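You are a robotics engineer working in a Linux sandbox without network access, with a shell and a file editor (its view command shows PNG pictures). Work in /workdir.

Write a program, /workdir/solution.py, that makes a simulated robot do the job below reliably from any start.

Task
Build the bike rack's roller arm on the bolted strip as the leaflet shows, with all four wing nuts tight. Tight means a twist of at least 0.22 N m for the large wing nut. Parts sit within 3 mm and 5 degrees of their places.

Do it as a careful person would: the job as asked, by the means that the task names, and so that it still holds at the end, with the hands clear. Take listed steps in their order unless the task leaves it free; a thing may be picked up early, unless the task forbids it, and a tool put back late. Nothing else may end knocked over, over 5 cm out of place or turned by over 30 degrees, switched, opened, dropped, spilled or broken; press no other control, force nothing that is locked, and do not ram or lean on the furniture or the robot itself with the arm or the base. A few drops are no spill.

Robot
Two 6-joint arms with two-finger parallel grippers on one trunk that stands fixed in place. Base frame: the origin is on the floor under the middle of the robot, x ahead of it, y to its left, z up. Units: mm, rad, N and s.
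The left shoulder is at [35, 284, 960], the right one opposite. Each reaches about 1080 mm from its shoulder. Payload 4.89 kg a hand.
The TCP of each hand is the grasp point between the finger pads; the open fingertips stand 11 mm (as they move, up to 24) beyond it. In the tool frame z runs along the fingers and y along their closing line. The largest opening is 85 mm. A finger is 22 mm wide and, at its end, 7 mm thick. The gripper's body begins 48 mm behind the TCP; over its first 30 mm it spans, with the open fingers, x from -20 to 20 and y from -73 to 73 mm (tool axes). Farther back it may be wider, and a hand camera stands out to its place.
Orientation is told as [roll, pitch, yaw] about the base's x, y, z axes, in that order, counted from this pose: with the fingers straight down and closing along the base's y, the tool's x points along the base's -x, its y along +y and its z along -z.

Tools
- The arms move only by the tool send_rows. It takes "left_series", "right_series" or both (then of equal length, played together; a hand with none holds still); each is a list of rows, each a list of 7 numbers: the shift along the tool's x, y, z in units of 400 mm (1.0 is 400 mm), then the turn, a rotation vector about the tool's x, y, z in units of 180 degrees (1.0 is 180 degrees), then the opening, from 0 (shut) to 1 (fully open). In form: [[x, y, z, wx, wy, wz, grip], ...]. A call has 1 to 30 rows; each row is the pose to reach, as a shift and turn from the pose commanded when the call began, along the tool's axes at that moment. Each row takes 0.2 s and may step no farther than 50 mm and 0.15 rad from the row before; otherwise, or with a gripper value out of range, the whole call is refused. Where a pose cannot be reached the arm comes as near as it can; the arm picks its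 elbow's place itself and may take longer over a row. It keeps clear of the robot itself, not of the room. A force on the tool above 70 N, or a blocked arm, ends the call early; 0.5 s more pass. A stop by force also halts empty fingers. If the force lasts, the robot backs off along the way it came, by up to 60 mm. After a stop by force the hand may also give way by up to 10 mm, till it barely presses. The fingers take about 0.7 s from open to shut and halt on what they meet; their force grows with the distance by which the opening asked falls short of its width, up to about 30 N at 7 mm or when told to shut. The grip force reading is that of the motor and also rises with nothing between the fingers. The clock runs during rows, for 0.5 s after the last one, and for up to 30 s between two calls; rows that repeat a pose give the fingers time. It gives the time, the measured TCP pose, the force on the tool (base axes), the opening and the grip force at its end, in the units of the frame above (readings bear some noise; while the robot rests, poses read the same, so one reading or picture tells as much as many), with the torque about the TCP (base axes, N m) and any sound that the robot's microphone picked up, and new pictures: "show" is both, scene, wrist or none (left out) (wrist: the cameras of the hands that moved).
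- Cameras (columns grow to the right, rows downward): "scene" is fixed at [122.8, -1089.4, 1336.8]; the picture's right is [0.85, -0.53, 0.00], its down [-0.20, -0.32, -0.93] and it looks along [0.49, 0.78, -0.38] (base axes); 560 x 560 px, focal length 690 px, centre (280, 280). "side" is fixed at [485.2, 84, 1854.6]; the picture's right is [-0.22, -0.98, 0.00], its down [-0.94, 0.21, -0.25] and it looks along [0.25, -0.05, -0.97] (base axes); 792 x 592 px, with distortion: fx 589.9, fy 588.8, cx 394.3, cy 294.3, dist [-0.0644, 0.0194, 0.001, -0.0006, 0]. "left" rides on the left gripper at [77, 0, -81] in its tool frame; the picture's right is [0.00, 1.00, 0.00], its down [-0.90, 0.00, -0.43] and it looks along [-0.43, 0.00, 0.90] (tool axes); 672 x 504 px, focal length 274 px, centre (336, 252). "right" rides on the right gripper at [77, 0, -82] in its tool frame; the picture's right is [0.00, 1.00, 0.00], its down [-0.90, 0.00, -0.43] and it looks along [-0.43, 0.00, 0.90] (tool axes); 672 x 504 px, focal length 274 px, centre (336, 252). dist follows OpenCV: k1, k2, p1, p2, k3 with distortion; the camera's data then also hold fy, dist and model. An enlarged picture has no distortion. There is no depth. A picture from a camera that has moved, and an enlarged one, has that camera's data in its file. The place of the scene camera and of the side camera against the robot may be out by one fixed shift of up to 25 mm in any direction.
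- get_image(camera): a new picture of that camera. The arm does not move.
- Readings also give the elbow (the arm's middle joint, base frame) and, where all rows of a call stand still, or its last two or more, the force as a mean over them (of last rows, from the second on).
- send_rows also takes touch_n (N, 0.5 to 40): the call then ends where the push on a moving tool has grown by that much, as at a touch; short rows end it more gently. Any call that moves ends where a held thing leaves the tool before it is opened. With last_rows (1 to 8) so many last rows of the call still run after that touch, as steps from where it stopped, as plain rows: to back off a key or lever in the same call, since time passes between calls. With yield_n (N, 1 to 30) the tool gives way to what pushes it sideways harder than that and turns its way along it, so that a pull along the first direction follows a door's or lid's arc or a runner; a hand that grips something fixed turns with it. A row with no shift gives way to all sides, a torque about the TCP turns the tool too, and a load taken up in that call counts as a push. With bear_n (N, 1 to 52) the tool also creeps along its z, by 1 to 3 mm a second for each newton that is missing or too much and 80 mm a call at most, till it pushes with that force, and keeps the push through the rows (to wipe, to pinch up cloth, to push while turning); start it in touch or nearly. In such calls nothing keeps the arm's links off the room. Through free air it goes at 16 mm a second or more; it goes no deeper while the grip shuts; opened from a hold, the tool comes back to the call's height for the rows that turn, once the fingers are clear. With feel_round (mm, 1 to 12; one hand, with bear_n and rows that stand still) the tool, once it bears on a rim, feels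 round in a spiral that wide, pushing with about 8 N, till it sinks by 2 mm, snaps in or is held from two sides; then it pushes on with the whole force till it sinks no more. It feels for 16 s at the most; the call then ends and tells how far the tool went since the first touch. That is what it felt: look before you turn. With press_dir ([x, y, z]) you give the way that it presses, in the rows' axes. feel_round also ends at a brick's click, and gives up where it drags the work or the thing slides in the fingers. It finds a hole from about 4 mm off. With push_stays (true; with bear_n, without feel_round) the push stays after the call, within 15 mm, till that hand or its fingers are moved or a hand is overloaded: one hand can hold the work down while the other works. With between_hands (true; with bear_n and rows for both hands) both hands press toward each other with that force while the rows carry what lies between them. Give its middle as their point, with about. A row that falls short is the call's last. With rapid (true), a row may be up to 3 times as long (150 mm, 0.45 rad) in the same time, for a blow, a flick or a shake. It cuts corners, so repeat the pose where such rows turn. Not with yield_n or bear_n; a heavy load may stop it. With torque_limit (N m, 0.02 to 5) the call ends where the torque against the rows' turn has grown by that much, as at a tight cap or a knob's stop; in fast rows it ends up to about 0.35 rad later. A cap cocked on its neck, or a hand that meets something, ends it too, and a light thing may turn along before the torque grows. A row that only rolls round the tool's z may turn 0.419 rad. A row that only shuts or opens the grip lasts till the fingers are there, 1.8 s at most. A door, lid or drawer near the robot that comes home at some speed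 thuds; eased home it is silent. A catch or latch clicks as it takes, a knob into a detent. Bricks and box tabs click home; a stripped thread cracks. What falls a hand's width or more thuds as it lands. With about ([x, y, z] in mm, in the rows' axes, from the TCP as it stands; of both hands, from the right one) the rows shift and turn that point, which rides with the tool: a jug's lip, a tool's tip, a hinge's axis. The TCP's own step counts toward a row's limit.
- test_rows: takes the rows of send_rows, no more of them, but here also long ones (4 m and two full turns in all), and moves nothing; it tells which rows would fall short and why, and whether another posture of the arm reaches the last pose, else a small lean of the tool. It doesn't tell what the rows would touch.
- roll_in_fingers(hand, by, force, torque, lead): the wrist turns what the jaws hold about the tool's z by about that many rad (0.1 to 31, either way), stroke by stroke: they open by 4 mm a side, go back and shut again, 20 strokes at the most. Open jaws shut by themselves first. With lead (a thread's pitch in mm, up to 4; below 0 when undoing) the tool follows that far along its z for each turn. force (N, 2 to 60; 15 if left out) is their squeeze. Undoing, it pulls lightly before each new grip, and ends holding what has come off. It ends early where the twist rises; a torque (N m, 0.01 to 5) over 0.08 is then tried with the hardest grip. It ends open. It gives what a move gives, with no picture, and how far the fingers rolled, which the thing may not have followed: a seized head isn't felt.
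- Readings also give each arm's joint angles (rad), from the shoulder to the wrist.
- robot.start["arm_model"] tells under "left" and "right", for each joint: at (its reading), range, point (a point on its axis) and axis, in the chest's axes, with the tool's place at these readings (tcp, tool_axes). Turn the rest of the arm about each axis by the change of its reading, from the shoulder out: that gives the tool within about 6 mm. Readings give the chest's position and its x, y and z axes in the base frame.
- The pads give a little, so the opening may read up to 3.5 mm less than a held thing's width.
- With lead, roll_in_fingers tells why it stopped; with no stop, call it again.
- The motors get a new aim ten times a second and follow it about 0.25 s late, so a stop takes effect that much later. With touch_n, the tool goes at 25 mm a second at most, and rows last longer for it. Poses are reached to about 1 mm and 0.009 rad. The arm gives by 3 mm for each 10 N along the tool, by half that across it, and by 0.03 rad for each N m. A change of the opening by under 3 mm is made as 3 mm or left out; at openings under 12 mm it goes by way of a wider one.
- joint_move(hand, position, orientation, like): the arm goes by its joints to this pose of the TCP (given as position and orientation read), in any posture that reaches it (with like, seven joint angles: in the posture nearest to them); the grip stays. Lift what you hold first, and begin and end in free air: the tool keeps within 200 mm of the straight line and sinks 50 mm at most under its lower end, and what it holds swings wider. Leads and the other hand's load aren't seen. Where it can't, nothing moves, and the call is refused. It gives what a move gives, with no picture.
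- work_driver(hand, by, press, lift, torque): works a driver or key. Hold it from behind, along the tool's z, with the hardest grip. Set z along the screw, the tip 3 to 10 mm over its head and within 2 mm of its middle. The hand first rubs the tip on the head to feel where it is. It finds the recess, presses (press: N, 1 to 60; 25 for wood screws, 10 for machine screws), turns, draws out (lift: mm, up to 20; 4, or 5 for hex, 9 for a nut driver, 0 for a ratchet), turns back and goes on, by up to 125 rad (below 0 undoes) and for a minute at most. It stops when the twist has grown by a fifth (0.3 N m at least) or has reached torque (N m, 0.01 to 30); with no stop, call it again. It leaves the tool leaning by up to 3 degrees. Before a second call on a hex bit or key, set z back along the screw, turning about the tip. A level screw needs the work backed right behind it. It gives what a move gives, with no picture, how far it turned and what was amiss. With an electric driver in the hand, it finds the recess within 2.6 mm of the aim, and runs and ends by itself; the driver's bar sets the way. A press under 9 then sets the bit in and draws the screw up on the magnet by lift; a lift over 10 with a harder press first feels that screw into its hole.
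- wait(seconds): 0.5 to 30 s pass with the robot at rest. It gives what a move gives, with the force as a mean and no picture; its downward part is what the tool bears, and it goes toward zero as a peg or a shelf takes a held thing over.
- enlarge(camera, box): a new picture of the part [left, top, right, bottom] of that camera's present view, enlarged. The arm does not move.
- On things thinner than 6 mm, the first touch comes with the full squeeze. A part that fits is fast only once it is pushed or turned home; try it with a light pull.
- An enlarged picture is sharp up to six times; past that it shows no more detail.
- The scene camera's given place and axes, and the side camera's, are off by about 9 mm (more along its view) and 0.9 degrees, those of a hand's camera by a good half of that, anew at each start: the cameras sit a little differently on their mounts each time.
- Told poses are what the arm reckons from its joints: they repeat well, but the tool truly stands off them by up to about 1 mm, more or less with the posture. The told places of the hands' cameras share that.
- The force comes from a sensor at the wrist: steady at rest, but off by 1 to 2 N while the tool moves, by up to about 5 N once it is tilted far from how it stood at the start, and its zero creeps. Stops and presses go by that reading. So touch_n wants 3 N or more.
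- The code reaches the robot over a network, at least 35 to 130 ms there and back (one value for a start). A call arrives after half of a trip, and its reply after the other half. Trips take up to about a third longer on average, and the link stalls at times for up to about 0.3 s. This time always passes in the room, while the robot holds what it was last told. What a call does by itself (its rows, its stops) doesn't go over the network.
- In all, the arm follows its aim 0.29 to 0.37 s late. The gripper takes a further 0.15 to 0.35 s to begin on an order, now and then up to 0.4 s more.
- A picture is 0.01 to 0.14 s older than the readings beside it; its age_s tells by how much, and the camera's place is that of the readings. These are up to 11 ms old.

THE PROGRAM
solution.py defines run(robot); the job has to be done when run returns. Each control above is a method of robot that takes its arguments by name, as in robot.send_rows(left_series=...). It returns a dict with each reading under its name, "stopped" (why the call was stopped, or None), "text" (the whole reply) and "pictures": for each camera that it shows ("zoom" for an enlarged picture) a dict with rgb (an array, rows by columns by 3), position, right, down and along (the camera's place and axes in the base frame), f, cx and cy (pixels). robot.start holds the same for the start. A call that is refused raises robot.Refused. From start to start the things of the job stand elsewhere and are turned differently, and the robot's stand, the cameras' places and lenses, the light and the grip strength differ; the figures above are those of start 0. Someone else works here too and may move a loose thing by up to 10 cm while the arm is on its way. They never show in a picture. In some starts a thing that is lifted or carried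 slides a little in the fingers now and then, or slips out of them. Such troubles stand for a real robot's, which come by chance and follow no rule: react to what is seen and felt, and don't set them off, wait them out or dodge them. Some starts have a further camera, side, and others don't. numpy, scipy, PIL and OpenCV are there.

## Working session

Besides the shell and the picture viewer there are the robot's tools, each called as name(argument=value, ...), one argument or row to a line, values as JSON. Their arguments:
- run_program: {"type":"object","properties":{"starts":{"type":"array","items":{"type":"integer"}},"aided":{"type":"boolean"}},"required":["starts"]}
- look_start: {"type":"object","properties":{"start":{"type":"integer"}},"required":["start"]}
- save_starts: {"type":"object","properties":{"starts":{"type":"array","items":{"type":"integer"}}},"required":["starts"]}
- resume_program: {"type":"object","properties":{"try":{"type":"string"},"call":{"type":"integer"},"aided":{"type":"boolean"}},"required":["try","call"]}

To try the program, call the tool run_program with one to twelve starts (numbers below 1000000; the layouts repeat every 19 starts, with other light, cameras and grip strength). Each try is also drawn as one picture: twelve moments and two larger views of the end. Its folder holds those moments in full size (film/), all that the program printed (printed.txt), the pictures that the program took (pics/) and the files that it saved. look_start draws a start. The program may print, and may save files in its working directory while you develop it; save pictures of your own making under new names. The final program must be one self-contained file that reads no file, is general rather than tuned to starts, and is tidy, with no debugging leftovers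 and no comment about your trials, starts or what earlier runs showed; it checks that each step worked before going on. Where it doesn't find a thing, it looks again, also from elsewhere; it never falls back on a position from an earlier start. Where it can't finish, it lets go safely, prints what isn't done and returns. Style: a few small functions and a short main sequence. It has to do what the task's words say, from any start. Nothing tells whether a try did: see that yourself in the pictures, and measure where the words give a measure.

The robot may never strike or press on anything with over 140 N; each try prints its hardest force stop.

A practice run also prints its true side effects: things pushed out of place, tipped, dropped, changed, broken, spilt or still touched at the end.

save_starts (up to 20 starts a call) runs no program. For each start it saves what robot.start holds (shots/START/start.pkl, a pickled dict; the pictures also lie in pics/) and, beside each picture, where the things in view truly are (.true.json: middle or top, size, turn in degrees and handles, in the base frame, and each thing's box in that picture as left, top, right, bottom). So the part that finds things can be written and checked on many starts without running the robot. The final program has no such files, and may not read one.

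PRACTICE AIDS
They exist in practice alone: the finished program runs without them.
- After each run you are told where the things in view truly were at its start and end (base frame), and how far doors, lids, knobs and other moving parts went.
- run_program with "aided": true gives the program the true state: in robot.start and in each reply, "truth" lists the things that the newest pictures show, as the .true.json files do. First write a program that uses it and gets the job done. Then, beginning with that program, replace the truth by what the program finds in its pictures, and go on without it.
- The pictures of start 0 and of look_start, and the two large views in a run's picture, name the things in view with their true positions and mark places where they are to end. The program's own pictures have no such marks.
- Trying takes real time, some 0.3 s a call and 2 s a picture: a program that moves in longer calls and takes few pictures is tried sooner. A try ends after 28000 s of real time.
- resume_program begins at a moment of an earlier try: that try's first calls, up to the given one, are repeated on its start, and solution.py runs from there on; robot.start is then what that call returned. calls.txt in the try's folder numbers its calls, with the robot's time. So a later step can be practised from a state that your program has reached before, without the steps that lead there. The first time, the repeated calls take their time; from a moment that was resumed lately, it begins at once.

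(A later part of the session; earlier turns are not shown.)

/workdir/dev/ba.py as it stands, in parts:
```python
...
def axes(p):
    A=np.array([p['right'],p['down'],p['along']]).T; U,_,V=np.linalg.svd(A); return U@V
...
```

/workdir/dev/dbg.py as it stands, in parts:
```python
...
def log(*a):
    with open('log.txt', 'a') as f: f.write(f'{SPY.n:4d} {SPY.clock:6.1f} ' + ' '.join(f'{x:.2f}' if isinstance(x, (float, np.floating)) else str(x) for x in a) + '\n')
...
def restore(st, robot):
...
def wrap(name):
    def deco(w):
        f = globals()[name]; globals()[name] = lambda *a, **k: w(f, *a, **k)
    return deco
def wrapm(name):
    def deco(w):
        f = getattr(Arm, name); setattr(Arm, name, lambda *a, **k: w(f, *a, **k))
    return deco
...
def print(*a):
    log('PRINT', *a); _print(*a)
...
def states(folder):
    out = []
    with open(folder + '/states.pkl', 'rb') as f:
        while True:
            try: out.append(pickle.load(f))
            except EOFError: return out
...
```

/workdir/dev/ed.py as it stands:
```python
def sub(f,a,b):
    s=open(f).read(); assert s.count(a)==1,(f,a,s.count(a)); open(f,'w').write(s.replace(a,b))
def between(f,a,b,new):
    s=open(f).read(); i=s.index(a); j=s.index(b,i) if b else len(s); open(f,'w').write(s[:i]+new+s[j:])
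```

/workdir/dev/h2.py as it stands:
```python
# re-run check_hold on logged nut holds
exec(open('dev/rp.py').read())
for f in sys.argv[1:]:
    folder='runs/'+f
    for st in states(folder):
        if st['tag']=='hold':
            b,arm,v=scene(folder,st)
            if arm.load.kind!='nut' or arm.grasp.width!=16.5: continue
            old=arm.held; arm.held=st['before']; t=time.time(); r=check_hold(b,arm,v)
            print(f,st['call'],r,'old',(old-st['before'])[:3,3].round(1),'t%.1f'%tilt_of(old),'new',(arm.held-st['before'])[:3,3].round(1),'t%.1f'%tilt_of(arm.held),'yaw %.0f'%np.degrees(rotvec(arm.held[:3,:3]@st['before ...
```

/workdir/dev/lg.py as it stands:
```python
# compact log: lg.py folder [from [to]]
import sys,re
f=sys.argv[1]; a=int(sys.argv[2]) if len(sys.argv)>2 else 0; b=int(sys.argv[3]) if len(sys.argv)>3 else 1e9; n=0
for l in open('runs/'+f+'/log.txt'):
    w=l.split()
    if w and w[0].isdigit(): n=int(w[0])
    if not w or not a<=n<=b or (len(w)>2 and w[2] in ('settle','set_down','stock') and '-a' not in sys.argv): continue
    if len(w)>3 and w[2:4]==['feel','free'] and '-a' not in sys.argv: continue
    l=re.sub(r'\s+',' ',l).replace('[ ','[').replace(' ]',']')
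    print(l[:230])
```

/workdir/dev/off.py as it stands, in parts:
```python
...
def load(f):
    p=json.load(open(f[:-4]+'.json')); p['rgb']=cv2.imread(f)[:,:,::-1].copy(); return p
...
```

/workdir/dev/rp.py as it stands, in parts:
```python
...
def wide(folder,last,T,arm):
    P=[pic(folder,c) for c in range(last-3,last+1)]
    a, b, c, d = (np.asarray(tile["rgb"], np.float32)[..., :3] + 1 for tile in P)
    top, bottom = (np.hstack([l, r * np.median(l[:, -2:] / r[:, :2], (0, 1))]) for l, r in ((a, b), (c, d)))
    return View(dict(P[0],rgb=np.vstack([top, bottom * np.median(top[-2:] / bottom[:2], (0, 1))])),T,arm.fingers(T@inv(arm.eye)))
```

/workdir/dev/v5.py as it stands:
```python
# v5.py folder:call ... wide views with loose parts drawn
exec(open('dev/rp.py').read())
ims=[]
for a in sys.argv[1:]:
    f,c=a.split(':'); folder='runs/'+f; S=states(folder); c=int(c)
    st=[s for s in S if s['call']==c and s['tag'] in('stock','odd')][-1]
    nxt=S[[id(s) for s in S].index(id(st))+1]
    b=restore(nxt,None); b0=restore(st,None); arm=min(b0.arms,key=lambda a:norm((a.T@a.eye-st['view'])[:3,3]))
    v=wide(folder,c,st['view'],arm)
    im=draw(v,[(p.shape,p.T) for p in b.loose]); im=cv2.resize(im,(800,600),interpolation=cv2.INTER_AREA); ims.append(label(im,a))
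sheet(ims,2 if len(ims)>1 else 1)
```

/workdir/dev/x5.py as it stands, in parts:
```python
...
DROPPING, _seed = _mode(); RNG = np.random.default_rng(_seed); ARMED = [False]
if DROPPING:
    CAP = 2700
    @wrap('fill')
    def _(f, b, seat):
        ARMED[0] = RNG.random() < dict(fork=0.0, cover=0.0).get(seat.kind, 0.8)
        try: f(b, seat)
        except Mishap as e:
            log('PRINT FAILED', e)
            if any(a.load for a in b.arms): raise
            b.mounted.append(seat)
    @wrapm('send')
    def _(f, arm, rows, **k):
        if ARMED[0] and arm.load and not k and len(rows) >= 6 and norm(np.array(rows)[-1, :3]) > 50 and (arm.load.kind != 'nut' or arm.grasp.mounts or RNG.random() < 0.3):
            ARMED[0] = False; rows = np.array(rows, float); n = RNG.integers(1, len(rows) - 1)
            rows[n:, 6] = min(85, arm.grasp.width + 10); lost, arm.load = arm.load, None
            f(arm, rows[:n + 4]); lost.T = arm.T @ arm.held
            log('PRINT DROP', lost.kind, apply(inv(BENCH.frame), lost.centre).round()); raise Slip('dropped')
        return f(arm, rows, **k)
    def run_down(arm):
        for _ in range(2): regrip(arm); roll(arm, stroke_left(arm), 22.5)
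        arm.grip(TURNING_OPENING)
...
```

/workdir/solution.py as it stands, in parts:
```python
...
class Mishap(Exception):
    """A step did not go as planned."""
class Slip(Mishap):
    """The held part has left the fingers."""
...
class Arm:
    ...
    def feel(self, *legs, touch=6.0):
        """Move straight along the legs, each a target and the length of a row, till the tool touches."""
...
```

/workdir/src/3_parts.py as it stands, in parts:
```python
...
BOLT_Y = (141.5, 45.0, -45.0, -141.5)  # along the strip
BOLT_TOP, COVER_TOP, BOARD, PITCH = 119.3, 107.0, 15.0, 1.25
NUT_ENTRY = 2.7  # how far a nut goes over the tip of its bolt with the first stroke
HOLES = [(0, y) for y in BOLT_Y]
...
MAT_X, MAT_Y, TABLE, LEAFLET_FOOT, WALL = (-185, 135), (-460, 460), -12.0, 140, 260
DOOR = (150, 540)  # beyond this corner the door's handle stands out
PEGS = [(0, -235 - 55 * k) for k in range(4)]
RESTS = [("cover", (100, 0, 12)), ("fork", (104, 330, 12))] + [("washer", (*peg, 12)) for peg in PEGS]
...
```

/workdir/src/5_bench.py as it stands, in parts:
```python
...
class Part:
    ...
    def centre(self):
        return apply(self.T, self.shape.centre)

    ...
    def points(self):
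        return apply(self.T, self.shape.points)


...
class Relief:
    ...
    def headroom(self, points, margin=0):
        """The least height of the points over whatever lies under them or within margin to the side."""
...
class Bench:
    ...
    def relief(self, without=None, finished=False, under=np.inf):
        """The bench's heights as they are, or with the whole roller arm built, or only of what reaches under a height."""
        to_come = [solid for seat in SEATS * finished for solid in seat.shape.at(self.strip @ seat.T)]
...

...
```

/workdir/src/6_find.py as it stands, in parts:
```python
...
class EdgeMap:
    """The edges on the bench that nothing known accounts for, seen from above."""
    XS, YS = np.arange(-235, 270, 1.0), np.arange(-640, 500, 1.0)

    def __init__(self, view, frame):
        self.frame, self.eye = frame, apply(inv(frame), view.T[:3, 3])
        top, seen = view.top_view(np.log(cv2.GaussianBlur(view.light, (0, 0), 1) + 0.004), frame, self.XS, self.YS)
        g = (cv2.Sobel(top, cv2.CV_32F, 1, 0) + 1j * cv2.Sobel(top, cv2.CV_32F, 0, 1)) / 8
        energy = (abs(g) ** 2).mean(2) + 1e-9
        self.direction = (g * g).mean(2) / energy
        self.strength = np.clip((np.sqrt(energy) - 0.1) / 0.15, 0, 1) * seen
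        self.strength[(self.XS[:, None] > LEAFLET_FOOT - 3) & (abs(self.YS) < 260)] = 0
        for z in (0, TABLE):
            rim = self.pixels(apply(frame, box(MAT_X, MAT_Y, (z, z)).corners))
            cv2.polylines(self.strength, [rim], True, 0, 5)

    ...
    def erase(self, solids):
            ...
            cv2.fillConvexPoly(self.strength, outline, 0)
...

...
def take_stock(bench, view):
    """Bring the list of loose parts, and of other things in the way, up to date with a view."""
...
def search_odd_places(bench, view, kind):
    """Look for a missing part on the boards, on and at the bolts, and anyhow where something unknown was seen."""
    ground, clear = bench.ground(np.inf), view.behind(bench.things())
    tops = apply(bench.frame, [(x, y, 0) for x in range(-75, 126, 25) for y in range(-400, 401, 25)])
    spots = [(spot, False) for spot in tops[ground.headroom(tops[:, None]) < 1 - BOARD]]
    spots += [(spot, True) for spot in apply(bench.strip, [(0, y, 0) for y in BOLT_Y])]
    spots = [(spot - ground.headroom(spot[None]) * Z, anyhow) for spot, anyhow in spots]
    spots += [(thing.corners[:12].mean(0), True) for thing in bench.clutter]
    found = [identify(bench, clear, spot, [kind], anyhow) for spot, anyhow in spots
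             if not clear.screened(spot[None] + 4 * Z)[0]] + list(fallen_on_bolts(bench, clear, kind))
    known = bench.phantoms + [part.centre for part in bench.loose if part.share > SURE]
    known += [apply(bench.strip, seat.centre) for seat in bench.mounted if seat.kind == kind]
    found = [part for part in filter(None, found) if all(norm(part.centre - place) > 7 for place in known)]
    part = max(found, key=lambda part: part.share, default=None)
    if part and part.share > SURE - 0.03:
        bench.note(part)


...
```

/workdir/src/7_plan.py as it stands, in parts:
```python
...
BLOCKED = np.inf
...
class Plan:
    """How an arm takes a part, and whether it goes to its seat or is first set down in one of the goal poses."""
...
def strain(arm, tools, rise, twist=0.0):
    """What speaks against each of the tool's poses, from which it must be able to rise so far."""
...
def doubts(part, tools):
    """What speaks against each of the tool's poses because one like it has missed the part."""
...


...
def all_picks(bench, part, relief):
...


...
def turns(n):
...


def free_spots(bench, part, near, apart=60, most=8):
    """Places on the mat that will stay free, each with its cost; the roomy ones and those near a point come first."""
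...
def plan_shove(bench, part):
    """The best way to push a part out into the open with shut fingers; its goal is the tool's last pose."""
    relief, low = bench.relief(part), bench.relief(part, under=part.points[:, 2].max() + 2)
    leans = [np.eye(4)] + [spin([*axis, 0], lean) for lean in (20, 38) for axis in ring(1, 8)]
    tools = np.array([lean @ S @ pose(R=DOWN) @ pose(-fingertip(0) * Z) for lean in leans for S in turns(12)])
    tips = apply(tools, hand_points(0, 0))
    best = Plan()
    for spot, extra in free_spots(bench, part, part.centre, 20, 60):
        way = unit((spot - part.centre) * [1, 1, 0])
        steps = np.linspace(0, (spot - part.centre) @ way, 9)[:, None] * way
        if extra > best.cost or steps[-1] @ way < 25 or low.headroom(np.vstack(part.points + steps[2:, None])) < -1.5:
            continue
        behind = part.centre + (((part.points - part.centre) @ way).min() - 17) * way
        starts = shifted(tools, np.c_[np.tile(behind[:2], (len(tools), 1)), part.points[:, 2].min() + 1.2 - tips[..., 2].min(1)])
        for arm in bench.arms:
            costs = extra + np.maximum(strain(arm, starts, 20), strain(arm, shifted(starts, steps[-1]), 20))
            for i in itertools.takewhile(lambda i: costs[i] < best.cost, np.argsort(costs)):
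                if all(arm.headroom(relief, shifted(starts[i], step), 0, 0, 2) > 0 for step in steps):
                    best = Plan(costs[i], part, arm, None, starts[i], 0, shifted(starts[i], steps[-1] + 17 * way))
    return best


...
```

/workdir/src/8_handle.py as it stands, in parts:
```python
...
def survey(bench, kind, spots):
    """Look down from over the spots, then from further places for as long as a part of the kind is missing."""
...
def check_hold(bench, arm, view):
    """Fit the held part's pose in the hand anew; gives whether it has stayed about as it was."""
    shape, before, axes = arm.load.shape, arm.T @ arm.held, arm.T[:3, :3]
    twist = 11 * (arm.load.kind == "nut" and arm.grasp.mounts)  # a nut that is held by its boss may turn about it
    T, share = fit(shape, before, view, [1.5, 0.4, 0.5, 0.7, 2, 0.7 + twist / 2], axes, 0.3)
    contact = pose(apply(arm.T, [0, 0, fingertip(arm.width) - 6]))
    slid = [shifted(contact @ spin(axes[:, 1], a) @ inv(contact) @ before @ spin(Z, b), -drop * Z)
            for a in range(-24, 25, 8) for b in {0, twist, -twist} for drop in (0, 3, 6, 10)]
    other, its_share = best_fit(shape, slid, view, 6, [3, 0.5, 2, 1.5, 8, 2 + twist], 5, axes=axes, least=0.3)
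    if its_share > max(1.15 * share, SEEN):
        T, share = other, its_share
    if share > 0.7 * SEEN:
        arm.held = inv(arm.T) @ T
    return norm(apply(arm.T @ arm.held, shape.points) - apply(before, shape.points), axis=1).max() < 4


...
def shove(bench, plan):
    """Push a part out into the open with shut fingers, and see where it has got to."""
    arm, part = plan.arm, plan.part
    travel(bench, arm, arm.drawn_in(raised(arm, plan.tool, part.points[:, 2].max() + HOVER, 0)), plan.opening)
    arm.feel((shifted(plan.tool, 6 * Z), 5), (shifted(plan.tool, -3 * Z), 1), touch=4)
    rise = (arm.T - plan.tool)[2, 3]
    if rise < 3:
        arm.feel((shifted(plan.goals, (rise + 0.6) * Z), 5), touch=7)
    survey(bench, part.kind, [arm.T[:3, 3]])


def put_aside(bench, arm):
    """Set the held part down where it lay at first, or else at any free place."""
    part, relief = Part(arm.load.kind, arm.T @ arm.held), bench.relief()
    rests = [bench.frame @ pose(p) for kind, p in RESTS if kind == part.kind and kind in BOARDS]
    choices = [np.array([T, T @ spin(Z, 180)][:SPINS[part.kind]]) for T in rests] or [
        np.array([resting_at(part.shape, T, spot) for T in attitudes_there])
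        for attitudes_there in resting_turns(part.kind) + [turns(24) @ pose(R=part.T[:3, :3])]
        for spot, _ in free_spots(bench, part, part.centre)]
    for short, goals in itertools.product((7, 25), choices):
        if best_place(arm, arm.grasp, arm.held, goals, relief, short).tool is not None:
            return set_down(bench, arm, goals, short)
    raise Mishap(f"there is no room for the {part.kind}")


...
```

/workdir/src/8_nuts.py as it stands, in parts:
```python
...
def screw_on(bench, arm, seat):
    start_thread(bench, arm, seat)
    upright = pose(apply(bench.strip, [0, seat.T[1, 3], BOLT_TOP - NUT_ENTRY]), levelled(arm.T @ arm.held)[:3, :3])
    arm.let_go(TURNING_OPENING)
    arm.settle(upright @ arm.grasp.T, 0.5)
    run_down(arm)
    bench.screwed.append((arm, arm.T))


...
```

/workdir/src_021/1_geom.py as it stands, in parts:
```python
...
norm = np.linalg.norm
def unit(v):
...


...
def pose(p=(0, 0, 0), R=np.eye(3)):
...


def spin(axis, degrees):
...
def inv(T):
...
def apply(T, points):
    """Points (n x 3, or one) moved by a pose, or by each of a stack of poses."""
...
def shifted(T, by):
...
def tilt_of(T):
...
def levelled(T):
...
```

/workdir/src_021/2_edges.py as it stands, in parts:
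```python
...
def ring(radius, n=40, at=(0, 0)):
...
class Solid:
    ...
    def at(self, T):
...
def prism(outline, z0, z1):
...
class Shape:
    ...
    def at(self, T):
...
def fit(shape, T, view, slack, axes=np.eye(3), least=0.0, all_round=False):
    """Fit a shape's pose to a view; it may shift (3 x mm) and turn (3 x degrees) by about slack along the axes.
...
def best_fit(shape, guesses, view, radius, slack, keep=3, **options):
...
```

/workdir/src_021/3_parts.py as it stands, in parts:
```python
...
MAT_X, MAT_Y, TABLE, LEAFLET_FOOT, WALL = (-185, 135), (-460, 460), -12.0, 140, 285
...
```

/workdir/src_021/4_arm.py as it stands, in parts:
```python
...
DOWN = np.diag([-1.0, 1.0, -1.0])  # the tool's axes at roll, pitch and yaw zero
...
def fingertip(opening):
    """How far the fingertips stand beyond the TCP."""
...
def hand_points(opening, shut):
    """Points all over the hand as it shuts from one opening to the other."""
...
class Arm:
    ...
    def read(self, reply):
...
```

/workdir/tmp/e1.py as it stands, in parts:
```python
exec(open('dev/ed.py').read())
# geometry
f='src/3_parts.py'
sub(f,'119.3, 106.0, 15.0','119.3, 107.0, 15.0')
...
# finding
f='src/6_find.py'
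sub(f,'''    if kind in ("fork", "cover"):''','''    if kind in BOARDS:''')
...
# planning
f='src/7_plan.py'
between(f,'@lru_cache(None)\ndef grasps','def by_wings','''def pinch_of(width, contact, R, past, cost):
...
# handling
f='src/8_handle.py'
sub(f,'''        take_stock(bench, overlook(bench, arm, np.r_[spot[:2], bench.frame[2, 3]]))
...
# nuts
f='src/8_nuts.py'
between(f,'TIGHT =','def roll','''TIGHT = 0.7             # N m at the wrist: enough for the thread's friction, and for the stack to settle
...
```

View /workdir/tmp/s1.png

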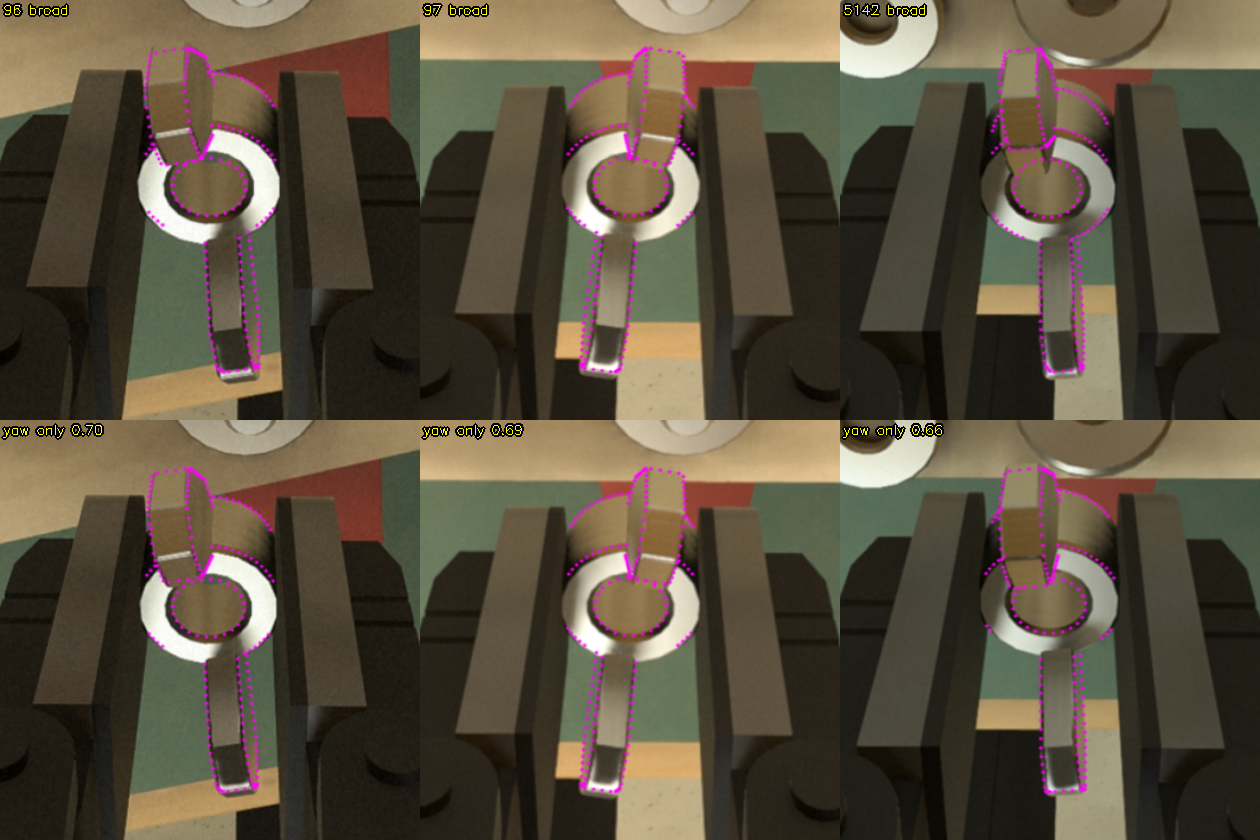

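```bash
cd /workdir; cat > tmp/e.py <<'E'
exec(open('dev/ed.py').read())
between('src/8_handle.py','    shape, before, axes = arm.load.shape','    if its_share > max(1.15','''    shape, before, axes = arm.load.shape, arm.T @ arm.held, arm.T[:3, :3]
    twist = 10 * (arm.load.kind == "nut" and arm.grasp.mounts)  # a nut that is held by its boss may turn about it
    T, share = max((fit(shape, before @ spin(Z, a), view, [1.5, 0.4, 0.5, 0.7, 2, 0.7 + twist / 3], axes, 0.3)
                    for a in {0, twist, -twist}), key=lambda entry: entry[1])
    contact = pose(apply(arm.T, [0, 0, fingertip(arm.width) - 6]))
    slid = [shifted(contact @ spin(axes[:, 1], a) @ inv(contact) @ T, -drop * Z)
            for a in range(-24, 25, 8) for drop in (0, 3, 6, 10)]
    other, its_share = best_fit(shape, slid, view, 6, [3, 0.5, 2, 1.5, 8, 2], 4, axes=axes, least=0.3)
''')
sub('src/3_parts.py','NUT_ENTRY = 2.7  # how far a nut goes over the tip of its bolt with the first stroke','NUT_ENTRY = 2.1  # how far a nut sinks over the tip of its bolt before the thread takes')
sub('src/8_nuts.py','''    upright = pose(apply(bench.strip, [0, seat.T[1, 3], BOLT_TOP - NUT_ENTRY]), levelled(arm.T @ arm.held)[:3, :3])
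''','''    foot = apply(bench.strip, [0, seat.T[1, 3], BOLT_TOP - NUT_ENTRY - 1.5 * PITCH])
    upright = pose(foot, levelled(arm.T @ arm.held)[:3, :3])
''')
E
python3 tmp/e.py; OMP_NUM_THREADS=1 timeout 500 python3 dev/h2.py 021_start96 021_start97 021_start5142 | awk '{print}' | grep -v "yaw -\?[01] "; OMP_NUM_THREADS=1 timeout 300 python3 - <<'E'
exec(open('dev/rp.py').read())
for a,kind in (('021_start5142:930','nut'),('021_start5146:547','spacer'),('021_start5146:270','spacer'),('021_start5138:479','washer'),('021_start5138:458','washer')):
    f,c=a.split(':'); S=states('runs/'+f); st=[s for s in S if s['call']<=int(c)][-1]; b=restore(st,None)
    for p in b.loose:
        if p.kind==kind:
            t=time.time(); q=plan_shove(b,p); print(a,apply(inv(b.frame),p.centre).round(),'tilt %.0f'%tilt_of(p.T),'%.2f'%p.share,'cost %.0f'%q.cost,q.part and ((q.goals-q.tool)[:3,3].round(),q.arm.side,round(tilt_of(q.tool))),'%.1fs'%(time.time()-t),'picks',len(all_picks(b,p,b.relief(p))))
E
```

```text
021_start96 301 False old [-3.   0.2  3.4] t3.0 new [-0.5 -0.1  0.1] t0.7 yaw -12 share 0.70
021_start97 367 True old [-4.9 -1.3  4.9] t1.7 new [-0.5  0.1 -0.1] t0.5 yaw 11 share 0.69
021_start97 369 False old [-0.1 -0.1  0. ] t2.8 new [-0.1  1.2 -0.1] t0.6 yaw 10 share 0.63
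021_start5142 750 True old [-0.2  0.7  0.1] t0.9 new [ 0.4  0.  -0.1] t1.5 yaw -7 share 0.69
021_start5142:930 [ -61. -151.    8.] tilt 90 0.64 cost 23 (array([ -26., -141.,    0.]), 'right', 20) 0.5s picks 0
021_start5146:547 [ 51. 103.  19.] tilt 89 0.93 cost inf None 0.2s picks 0
021_start5146:270 [  52. -251.   16.] tilt 0 0.89 cost 10 (array([ 47., -89.,   0.]), 'right', 0) 0.1s picks 8
021_start5146:270 [ 52. 104.  19.] tilt 85 0.79 cost inf None 0.1s picks 0
021_start5138:479 [224. 265.   0.] tilt 73 0.61 cost inf None 0.1s picks 0
021_start5138:458 [ 278. -297.   -2.] tilt 51 0.85 cost inf None 0.1s picks 0
```

```bash
cd /workdir; python3 dev/lg.py 021_start5138 401 480 -a | grep "odd\|stock\|locate\|pick " | sed 's/d\[.*at/at/; s/np.float64//; s/array//' | cut -c1-140; OMP_NUM_THREADS=1 timeout 200 python3 dev/v5.py 021_start5138:441 021_start5138:464
```

```text
 401 800.1 pick washer right cost 32 tilt 15 twist -1 open 34 grasp 2 
 404 807.1 locate washer 26 0.79 at [-0.9 -289.9 13.3] r-0 e90 
 406 811.2 locate washer 7 0.84 at [-0.6 -290. 13.2] r-0 e90 
 413 819.0 stock 0.4s lacks ['washer'] clutter 17 wa0.93 wa0.92 nu0.74 nu0.72 nu0.83 nu0.81 
 413 819.0 odd 0.5s washer ((0.85), ([278., -297., -2.]), 51) 
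 413 819.0 pick washer right cost 36 tilt 15 twist -82 open 34 grasp 2 
 416 826.7 locate washer 26 0.90 at [-0.8 -345. 13.2] r0 e90 
 418 830.8 locate washer 7 0.80 at [-0.8 -345.1 13.4] r0 e90 
 428 847.0 pick washer right cost 21 tilt 0 twist 85 open 34 grasp 0 
 432 857.6 locate washer 26 0.86 at [-0.5 -233. 14.1] r1 e89 
 434 861.7 locate washer 7 0.74 at [-0.5 -232.3 14.4] r1 e89 
 442 880.2 stock 0.3s lacks ['washer'] clutter 15 nu0.74 nu0.72 nu0.83 nu0.81 wa0.85/51 
 442 880.2 odd 0.3s washer ((0.68), ([3., -63., 109.]), 1) 
 442 880.2 pick washer left cost 83 tilt 1 twist -53 open 38 grasp 5 
 445 886.7 locate washer 26 0.81 at [2.5 -63.3 108.2] r0 e90 
 447 889.4 locate washer 7 0.82 at [2.4 -63.5 108.3] r0 e90 
 464 918.3 stock 0.4s lacks [] clutter 18 nu0.74 nu0.72 nu0.83 nu0.81 wa0.85/51 
 469 921.4 stock 0.3s lacks [] clutter 19 nu0.74 nu0.72 nu0.83 nu0.81 wa0.85/51 
 474 924.3 stock 0.6s lacks ['washer'] clutter 20 nu0.74 nu0.72 nu0.83 nu0.81 
 474 924.3 odd 0.2s washer 
 479 928.0 stock 0.3s lacks ['washer'] clutter 21 nu0.74 nu0.72 nu0.83 nu0.81 
 479 928.0 odd 0.4s washer ((0.61), ([224., 265., 0.]), 73) 
 479 928.0 pick nut right cost 169 tilt 14 twist -56 open 54 grasp pinch40L relay Traceback (most recent call last):
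  File "/workdir/dev/v5.py", line 6, in <module>
    st=[s for s in S if s['call']==c and s['tag'] in('stock','odd')][-1]
       ~~~~~~~~~~~~~~~~~~~~~~~~~~~~~~~~~~~~~~~~~~~~~~~~~~~~~~~~~~~~~^^^^
IndexError: list index out of range
```

View /workdir/tmp/s1.png

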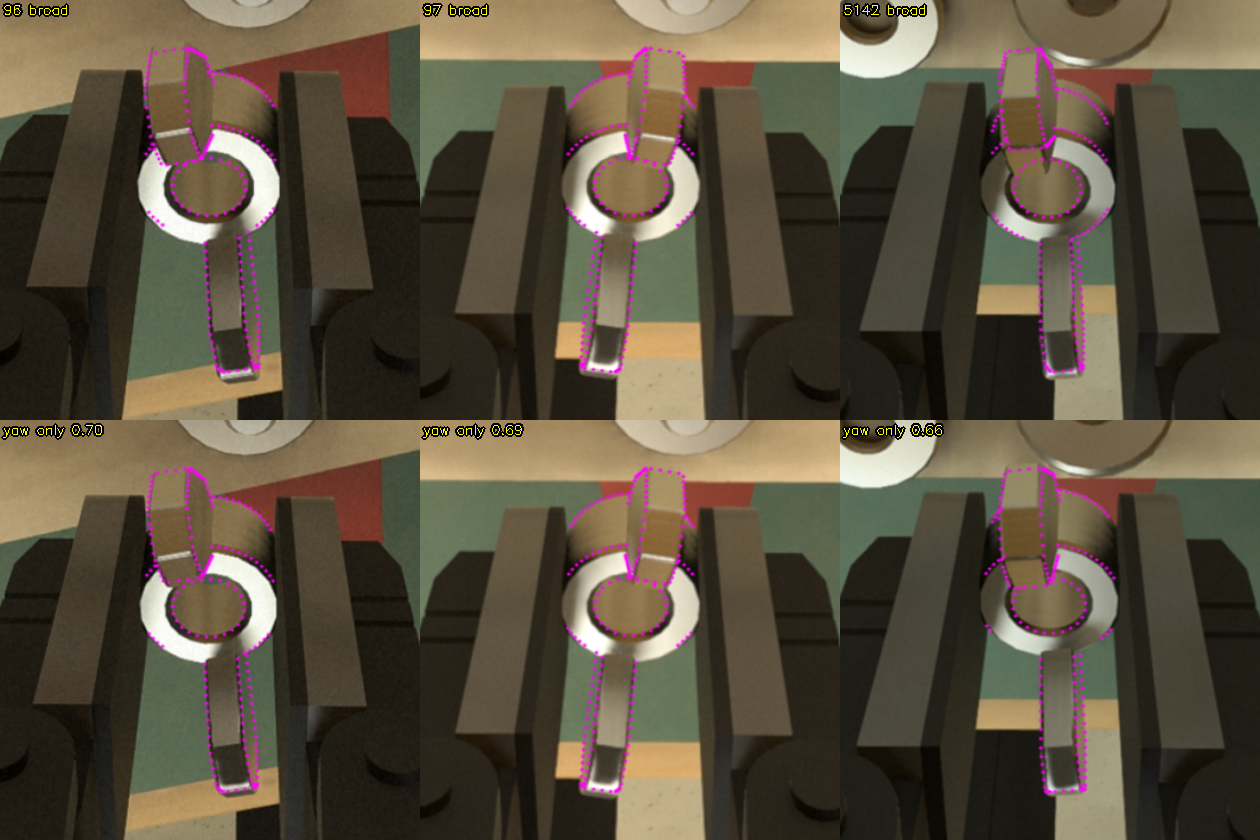

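```bash
cd /workdir; OMP_NUM_THREADS=1 timeout 200 python3 dev/v5.py 021_start5138:413 021_start5138:442 021_start5138:469 021_start5138:479 && python3 -c "
import cv2; i=cv2.imread('tmp/s1.png'); cv2.imwrite('tmp/s1.png',cv2.resize(i,None,fx=.85,fy=.85,interpolation=cv2.INTER_AREA))"
```

```text
(no output)
```

View /workdir/tmp/s1.png

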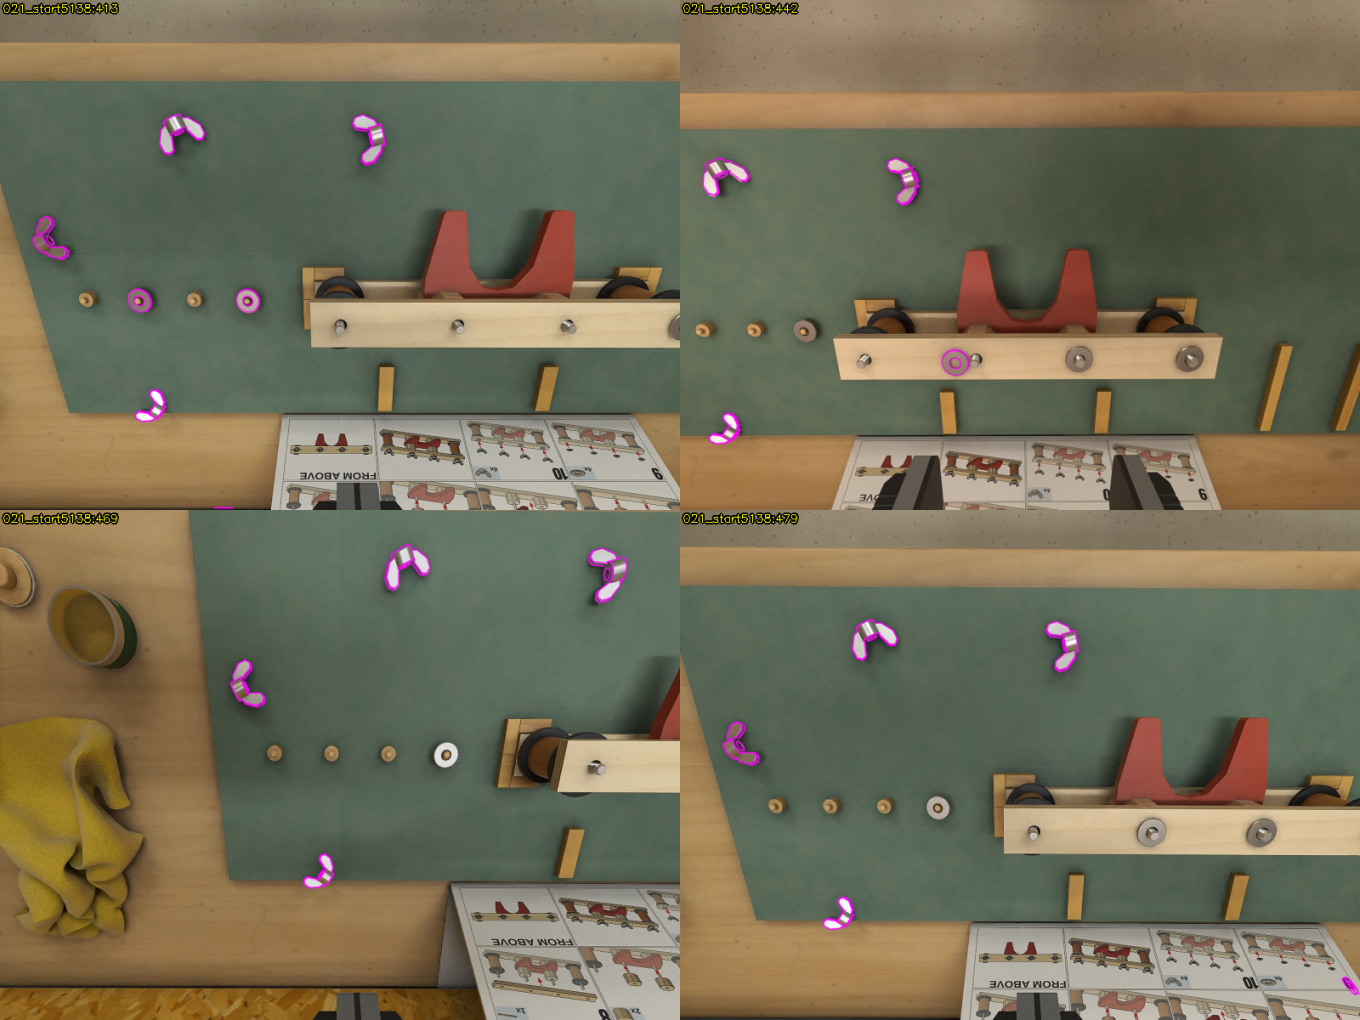

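```bash
cd /workdir; cat > tmp/e.py <<'E'
exec(open('dev/ed.py').read())
sub('src/3_parts.py','''PEGS = [''','''CARD = prism([(LEAFLET_FOOT - 2, TABLE), (WALL, TABLE), (WALL, 290), (244, 290)], -228, 228).at(spin(X, 90))  # the leaflet
PEGS = [''')
sub('src/6_find.py','np.arange(-235, 270, 1.0)','np.arange(-228, 245, 1.0)')
sub('src/6_find.py','''        self.strength[(self.XS[:, None] > LEAFLET_FOOT - 3) & (abs(self.YS) < 260)] = 0
''','''        self.erase([CARD.at(frame)])
''')
sub('src/6_find.py','''    spots += [(spot, True) for spot in apply(bench.strip, [(0, y, 0) for y in BOLT_Y])]
''','''    spots += [(spot, True) for spot in apply(bench.frame, [(*place, 0) for place in HOLES + PEGS])]
''')
sub('src/6_find.py','on the boards, on and at the bolts, and anyhow','on the boards, on and at the bolts and pegs, and anyhow')
sub('src/7_plan.py','low.headroom(np.vstack(part.points + steps[2:, None])) < -1.5','low.headroom(np.vstack(part.points + steps[2:, None]), -4) < -1.5')
E
python3 tmp/e.py; cat > dev/o1.py <<'E'
# re-run odd searches in logged states
exec(open('dev/rp.py').read())
for a in sys.argv[1:]:
    f,kind,*cs=a.split(':'); folder='runs/'+f
    for st in states(folder):
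        if st['tag']=='stock' and str(st['call']) in cs:
            b=restore(st,None); arm=min(b.arms,key=lambda a:norm((a.T@a.eye-st['view'])[:3,3])); v=wide(folder,st['call'],st['view'],arm)
            b.loose=[p for p in b.loose if abs(apply(inv(b.frame),p.centre)[1])<500 and apply(inv(b.frame),p.centre)[0]<200]; b.clutter=[]
            take_stock(b,v); old=list(b.loose); t=time.time(); search_odd_places(b,v,kind)
            print(f,st['call'],'%.1fs'%(time.time()-t),'clutter',len(b.clutter),[(p.kind,round(p.share,2).item(),apply(inv(b.frame),p.centre).round().tolist(),round(tilt_of(p.T))) for p in b.loose if p not in old])
E
OMP_NUM_THREADS=1 timeout 550 python3 dev/o1.py 021_start5138:washer:413:442:469:479 021_start5146:washer:322:356:362:368:374:379:385:390:396:402:424:430:436 021_start5141:washer:385:429:456; OMP_NUM_THREADS=1 timeout 300 python3 - <<'E'
exec(open('dev/rp.py').read())
for a,kind in (('021_start5142:930','nut'),('021_start5146:547','spacer'),('021_start5146:270','spacer')):
    f,c=a.split(':'); S=states('runs/'+f); st=[s for s in S if s['call']<=int(c)][-1]; b=restore(st,None)
    for p in b.loose:
        if p.kind==kind:
            t=time.time(); q=plan_shove(b,p); print(a,apply(inv(b.frame),p.centre).round(),p.T[:3,2],'%.2f'%p.share,'cost %.0f'%q.cost,q.part and ((q.goals-q.tool)[:3,3].round(),q.arm.side,round(tilt_of(q.tool))),'%.1fs'%(time.time()-t),'picks',len(all_picks(b,p,b.relief(p))))
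E
```

```text
021_start5138 413 1.4s clutter 0 []
021_start5138 442 0.9s clutter 0 [('washer', 0.74, [0.0, -235.0, 13.0], 1)]
021_start5138 469 0.9s clutter 14 [('washer', 0.87, [0.0, -235.0, 13.0], 1)]
021_start5138 479 1.0s clutter 0 [('washer', 0.88, [-0.0, -235.0, 13.0], 0)]
021_start5146 322 1.3s clutter 0 []
021_start5146 356 1.1s clutter 0 [('washer', 0.68, [3.0, -148.0, 117.0], 58)]
021_start5146 362 0.6s clutter 0 []
021_start5146 368 1.4s clutter 0 [('washer', 0.74, [3.0, -148.0, 117.0], 57)]
021_start5146 374 0.8s clutter 0 []
021_start5146 379 0.4s clutter 0 []
021_start5146 385 1.1s clutter 2 []
021_start5146 390 1.2s clutter 10 [('washer', 0.7, [3.0, -148.0, 118.0], 57)]
021_start5146 396 0.0s clutter 0 []
021_start5146 402 0.6s clutter 11 []
021_start5146 424 0.2s clutter 0 []
021_start5146 430 1.1s clutter 11 [('washer', 0.7, [3.0, -148.0, 118.0], 57)]
021_start5146 436 0.4s clutter 0 []
021_start5141 385 1.4s clutter 0 []
021_start5141 429 1.4s clutter 0 [('washer', 0.81, [9.0, -33.0, 108.0], 0)]
021_start5142:930 [ -61. -151.    8.] [-0.34  0.94 -0.01] 0.64 cost 23 (array([ -26., -141.,    0.]), 'right', 20) 0.5s picks 0
021_start5146:547 [ 51. 103.  19.] [0.59 0.81 0.01] 0.93 cost inf None 0.2s picks 0
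021_start5146:270 [  52. -251.   16.] [-0.  0.  1.] 0.89 cost 10 (array([ 47., -89.,   0.]), 'right', 0) 0.2s picks 8
021_start5146:270 [ 52. 104.  19.] [0.56 0.83 0.08] 0.79 cost inf None 0.2s picks 0
```

```bash
cd /workdir; sed -i 's/for lean in (20, 38) for axis in ring(1, 8)\]/for lean in (9, 22, 38) for axis in ring(1, 8)]/' src/7_plan.py; OMP_NUM_THREADS=1 timeout 300 python3 - <<'E'
exec(open('dev/rp.py').read())
for a,kind in (('021_start5146:547','spacer'),('021_start5146:270','spacer')):
    f,c=a.split(':'); S=states('runs/'+f); st=[s for s in S if s['call']<=int(c)][-1]; b=restore(st,None)
    for p in b.loose:
        if p.kind==kind and p.centre[1]>-100:
            t=time.time(); q=plan_shove(b,p); print(a,apply(inv(b.frame),p.centre).round(),p.T[:3,2],'%.2f'%p.share,'cost %.0f'%q.cost,q.part and ((q.goals-q.tool)[:3,3].round(),q.arm.side,round(tilt_of(q.tool))),'%.1fs'%(time.time()-t))
            low=b.relief(p,under=p.points[:,2].max()+2)
            for spot,extra in free_spots(b,p,p.centre,20,60)[:24]:
                way=unit((spot-p.centre)*[1,1,0]); steps=np.linspace(0,(spot-p.centre)@way,9)[:,None]*way
                print('(%d %d) %.0f'%(*apply(inv(b.frame),spot)[:2],low.headroom(np.vstack(p.points+steps[2:,None]),-4)),end='; ')
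            print(apply(inv(b.frame),p.points)[:,2].min())
E
```

```text
021_start5146:547 [ 51. 103.  19.] [0.59 0.81 0.01] 0.93 cost inf None 0.2s
(-128 175) -119; (-128 200) -83; (-62 275) -111; (-150 150) -82; (-150 175) -115; (-128 225) -119; (-84 275) -116; (-150 200) -119; (-62 300) -83; (-128 250) -119; (-106 275) -119; (-150 225) -119; (-84 300) -83; (-128 275) -83; (-150 250) -83; (-62 325) -83; (-106 300) -119; (-84 325) -83; (-150 275) -83; (-128 300) -119; (-62 350) -23; (-106 325) -83; (-150 300) -119; (-84 350) -83; 0.11527289776779526
021_start5146:270 [ 52. 104.  19.] [0.56 0.83 0.08] 0.79 cost inf None 0.2s
(-128 175) -118; (-128 200) -84; (-62 275) -93; (-150 175) -115; (-128 225) -119; (-84 275) -119; (-150 200) -119; (-62 300) -84; (-128 250) -120; (-106 275) -120; (-150 225) -84; (-84 300) -84; (-128 275) -84; (-62 325) -84; (-150 250) -84; (-106 300) -120; (-84 325) -84; (-150 275) -84; (-128 300) -120; (-62 350) -49; (-106 325) -84; (-84 350) -84; (-150 300) -120; (-128 325) -84; -0.9653776515953041
```

```bash
cd /workdir; cat > tmp/e.py <<'E'
exec(open('dev/ed.py').read())
between('src/7_plan.py','def free_spots','\n\n@lru_cache(None)\ndef resting_turns','''def cramped(relief, spots):
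    """What speaks against each of these spots on the mat as a place for a part that is to be taken again."""
    x, y, _ = apply(inv(relief.frame), spots).T
    inside = (MAT_X[0] + 30 < x) & (x < MAT_X[1] - 25) & (abs(y) < MAT_Y[1] - 50)
    tests = ((32, 1), (44, 1), (44, 14), (60, 14), (90, 40))  # how far around, and from what height on, things count
    return np.where(inside, sum(11 * (relief.headroom(spots[:, None], far) < -height) for far, height in tests), BLOCKED)


def free_spots(bench, part, near):
    """Places on the mat that will stay free, each with its cost; the roomy ones and those near a point come first."""
    relief = bench.relief(part, finished=True)
    spots = apply(bench.frame, [(x, y, 0) for x in range(MAT_X[0] + 35, MAT_X[1] - 30, 22)
                                for y in range(MAT_Y[0] + 60, MAT_Y[1] - 55, 25)])
    spots = spots[relief.headroom(spots[:, None], 32) > -1]
    costs, chosen = 0.1 * norm(spots - near, axis=1) + cramped(relief, spots), []
    for i in np.argsort(costs):
        if len(chosen) < 8 and all(norm(spots[i] - other) > 60 for other, _ in chosen):
            chosen.append((spots[i], costs[i]))
    return chosen
''')
between('src/7_plan.py','def plan_shove','\n\ndef plan_among','''def plan_shove(bench, part):
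    """The best way to push a part out into the open with shut fingers; its goal is the tool's last pose."""
    foot, top = part.points[:, 2].min(), part.points[:, 2].max()
    relief, low = bench.relief(part), bench.relief(part, under=top + 2)
    leans = [np.eye(4)] + [spin([*axis, 0], lean) for lean in (9, 22, 38) for axis in ring(1, 8)]
    tools = np.array([lean @ S @ pose(fingertip(0) * Z, DOWN) for lean in leans for S in turns(12)])
    tools[:, 2, 3] += foot + 1.2 - apply(tools, hand_points(0, 0))[..., 2].min(1)
    below, best = np.r_[part.centre[:2], 0], Plan()
    for way, length in itertools.product(np.c_[ring(1, 20), np.zeros(20)], (45, 85, 130)):
        steps = np.linspace(0, length, 9)[:, None] * way
        extra = 0.1 * length + cramped(relief, below + steps[-1:] + bench.frame[2, 3] * Z)[0]
        if extra >= best.cost or low.headroom(np.vstack(part.points + steps[2:, None]), -4) < -1.5:
            continue
        starts = shifted(tools, below + (((part.points - below) @ way).min() - 17) * way)
        for arm in bench.arms:
            costs = extra + np.maximum(strain(arm, starts, 20), strain(arm, shifted(starts, steps[-1]), 20))
            for i in itertools.takewhile(lambda i: costs[i] < best.cost, np.argsort(costs)):
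                if all(arm.headroom(relief, shifted(starts[i], step), 0, 0, 2) > 0 for step in steps):
                    best = Plan(costs[i], part, arm, None, starts[i], 0, shifted(starts[i], steps[-1]))
    return best
''')
E
python3 tmp/e.py; OMP_NUM_THREADS=1 timeout 300 python3 - <<'E'
exec(open('dev/rp.py').read())
for a,kind in (('021_start5142:930','nut'),('021_start5146:547','spacer'),('021_start5146:270','spacer')):
    f,c=a.split(':'); S=states('runs/'+f); st=[s for s in S if s['call']<=int(c)][-1]; b=restore(st,None)
    for p in b.loose:
        if p.kind==kind:
            t=time.time(); q=plan_shove(b,p); print(a,apply(inv(b.frame),p.centre).round(),p.T[:3,2],'%.2f'%p.share,'cost %.0f'%q.cost,q.part and ((q.goals-q.tool)[:3,3].round(),q.arm.side,round(tilt_of(q.tool))),'%.1fs'%(time.time()-t))
E
cat dev/p6.py
```

```text
021_start5142:930 [ -61. -151.    8.] [-0.34  0.94 -0.01] 0.64 cost 17 (array([ -59., -116.,    0.]), 'right', 9) 0.7s
021_start5146:547 [ 51. 103.  19.] [0.59 0.81 0.01] 0.93 cost 63 (array([ 7., 44.,  0.]), 'right', 0) 0.4s
021_start5146:270 [  52. -251.   16.] [-0.  0.  1.] 0.89 cost 10 (array([ 39., -76.,   0.]), 'right', 0) 0.1s
021_start5146:270 [ 52. 104.  19.] [0.56 0.83 0.08] 0.79 cost 89 (array([ -7., -44.,   0.]), 'left', 38) 0.1s
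# plan coverage for dropped parts: p6.py folder seed seats...
exec(open('dev/rp.py').read())
S=[s for s in states('runs/'+sys.argv[1]) if s['tag']=='fill']; rng=np.random.default_rng(int(sys.argv[2]))
def dropped(bench,kind):
    shape=SHAPE[kind]; rel=bench.relief()
    while 1:
        mode=rng.choice(['flat','side','lean','top'])
        if mode=='side' and kind not in ROLLS or mode=='lean' and kind not in('flange','washer'): continue
        xy=[rng.uniform(-120,75),rng.uniform(-260,260),0]
        R=turn(Z,rng.uniform(0,360))@turn(Y,90*(mode=='side' or mode=='top' and kind=='nut'))
        if mode=='lean':
            s=rng.choice([-1,1]); t=rng.uniform(25,80) if kind=='flange' else rng.uniform(45,80); R=turn(Y,s*t); r=shape.points[:,0].max()
            foot=19+min(15/np.tan(np.radians(t)),2*r*np.cos(np.radians(t)))
            T=pose([s*(foot-r*np.cos(np.radians(t))),rng.uniform(-110,110),r*np.sin(np.radians(t))],R); T=bench.frame@T
            P=apply(T,shape.points)
            if Relief(bench.frame,bench.things()+bench.bolts()).headroom(P)>-1: return mode+'%.0f'%t,T
            continue
        T=resting_at(shape,pose(R=R),apply(bench.frame,xy))
        if mode=='top':
            h=-rel.headroom(apply(bench.frame,[xy]),-8); T=shifted(T,h*Z)
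            if h<14 or abs(bench.ground(np.inf).headroom(apply(bench.frame,[xy]))+h)>1: continue
            mode+='%.0f'%h
        if rel.headroom(apply(T,shape.points))>-0.5: return mode,T
for i in map(int,sys.argv[3:]):
  for rep in range(6):
    bench=restore(S[i],None); seat=SEATS[i]; kind=seat.kind
    bench.loose=[p for p in bench.loose if p.kind!=kind]; mode,T=dropped(bench,kind); part=Part(kind,T,0.7); bench.loose.append(part)
    s='%d %s %s %s:'%(i,kind,mode,apply(inv(bench.frame),part.centre).round()[:2]); t0=time.time()
    for k in range(4):
        pl=plan_for(bench,seat)
        if not pl.part: s+=' BLOCKED'; break
        s+=' %s%.0f/t%.0f/w%.0f/o%.0f'%(pl.arm.side[0],pl.cost,tilt_of(pl.tool),pl.grasp.width,pl.opening-pl.grasp.width)
        if pl.goals is None: break
        pc=best_place(pl.arm,pl.grasp,inv(pl.grasp.T),pl.goals,bench.relief(part)); T=pc.tool@inv(pl.grasp.T)
        s+='>t%.0f,p%.0f'%(tilt_of(pc.tool),np.degrees(np.arccos(T[2,2].clip(-1,1))))
        T=rests_near(Part(kind,T))[0]; part.T=bench.ground().rested(part.shape,T,T[:3,3]+1000*Z); part.moves+=1
    print(s,'%.0fs'%(time.time()-t0),flush=True)
```

```bash
cd /workdir; cat > tmp/e.py <<'E'
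exec(open('dev/ed.py').read())
between('src/8_handle.py','    rise = (arm.T - plan.tool)[2, 3]\n    if rise < 3','\n\ndef put_aside','''    rise = max((arm.T - plan.tool)[2, 3] + 0.6, -0.8) * Z
    if rise[2] > 4 or arm.feel((shifted(plan.tool, rise), 2), (shifted(plan.goals, rise), 5), touch=7):
        raise Mishap(f"the {part.kind} could not be pushed far")
    survey(bench, part.kind, [arm.T[:3, 3]])
''')
sub('src/7_plan.py','''            costs = extra + np.maximum(strain(arm, starts, 20), strain(arm, shifted(starts, steps[-1]), 20))
''','''            costs = np.maximum(strain(arm, starts, 20), strain(arm, shifted(starts, steps[-1]), 20))
            costs += extra + doubts(part, starts)
''')
between('dev/x5.py','if DROPPING:','    def run_down','''if DROPPING:
    CAP = 2500
    @wrap('fill')
    def _(f, b, seat):
        ARMED[0] = RNG.random() < dict(fork=0.6, cover=0.6, flange=0.4, roller=0.6, spacer=0.5, washer=0.7, nut=0.5)[seat.kind] and RNG.uniform(3, 60 if seat.kind == 'nut' else 36)
        try: f(b, seat)
        except Mishap as e:
            log('PRINT FAILED', e); raise
    @wrapm('send')
    def _(f, arm, rows, **k):
        if ARMED[0] and arm.load and not k and len(rows) >= 3:
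            if ARMED[0] >= len(rows) - 1: ARMED[0] = max(ARMED[0] - len(rows), 1)
            else:
                rows = np.array(rows, float); n = int(ARMED[0]); ARMED[0] = False
                rows[n:, 6] = min(85, arm.grasp.width + 10); lost, arm.load = arm.load, None
                f(arm, rows[:n + 4]); lost.T = arm.T @ arm.held
                log('PRINT DROP', lost.kind, apply(inv(BENCH.frame), lost.centre).round()); raise Slip('dropped')
        return f(arm, rows, **k)
''')
E
python3 tmp/e.py; bash dev/mk.sh dev/dbg.py dev/x5.py; python3 -m pyflakes solution.py 2>/dev/null | grep -v "redefinition" | head; sed -i 's/ROLLS/SIDES/' dev/p6.py; sed -i "s|        s+=' %s%.0f/t%.0f/w%.0f/o%.0f'|        if pl.grasp is None: s+=' SHOVE%s'%(pl.goals-pl.tool)[:2,3].round(); part.T=shifted(part.T,(pl.goals-pl.tool)[:3,3]*0.9); part.T=bench.ground().rested(part.shape,part.T,part.centre+1000*Z); continue\n&|" dev/p6.py; OMP_NUM_THREADS=1 timeout 550 python3 dev/p6.py 021_start95 1 4 9 14 18
```

```text
4 flange lean48 [-19.  72.]: l34/t18/w50/o14 0s
4 flange flat [-25. 250.]: l0/t0/w50/o14 0s
4 flange lean68 [-19.  25.]: l53/t23/w50/o14 0s
4 flange lean28 [27. 31.]: l35/t7/w50/o14 0s
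4 flange flat [-83. 157.]: l0/t0/w50/o14 0s
4 flange lean71 [-20. -48.]: l58/t26/w50/o14 0s
9 spacer flat [-91.  -9.]: SHOVE[-40. -20.] l1/t0/w37/o14 2s
9 spacer side [ 59. 170.]: l424/t7/w31/o14>t60,p30 l22/t0/w37/o14 1s
9 spacer flat [-72. 140.]: l1/t0/w37/o14 0s
9 spacer side [-99.  69.]: r82/t60/w37/o14 0s
9 spacer flat [-106. -126.]: l1/t0/w37/o14 0s
9 spacer flat [-65. -97.]: r35/t15/w37/o10 0s
14 washer flat [ -8. 245.]: l87/t0/w24/o7 0s
14 washer flat [ -78. -191.]: r81/t0/w24/o7 0s
14 washer top108 [  5. -62.]: r84/t0/w24/o7 0s
14 washer flat [37. 68.]: SHOVE[ -7. -44.] BLOCKED 7s
14 washer flat [-32. 238.]: l86/t0/w24/o7 0s
14 washer flat [ -64. -209.]: r81/t0/w24/o7 0s
18 nut flat [-113.  -37.]: l15/t0/w16/o14 0s
18 nut flat [ -45. -250.]: r92/t0/w40/o14>t0,p0 l38/t0/w16/o14 0s
18 nut flat [61. 64.]: SHOVE[  7. -44.] BLOCKED 2s
18 nut flat [ -29. -212.]: r124/t30/w16/o14>t30,p0 l36/t0/w16/o14 0s
18 nut flat [  6. 232.]: l17/t0/w16/o14 0s
18 nut side [  43. -231.]: r162/t0/w40/o10>t66,p24 l39/t0/w16/o14 0s
```

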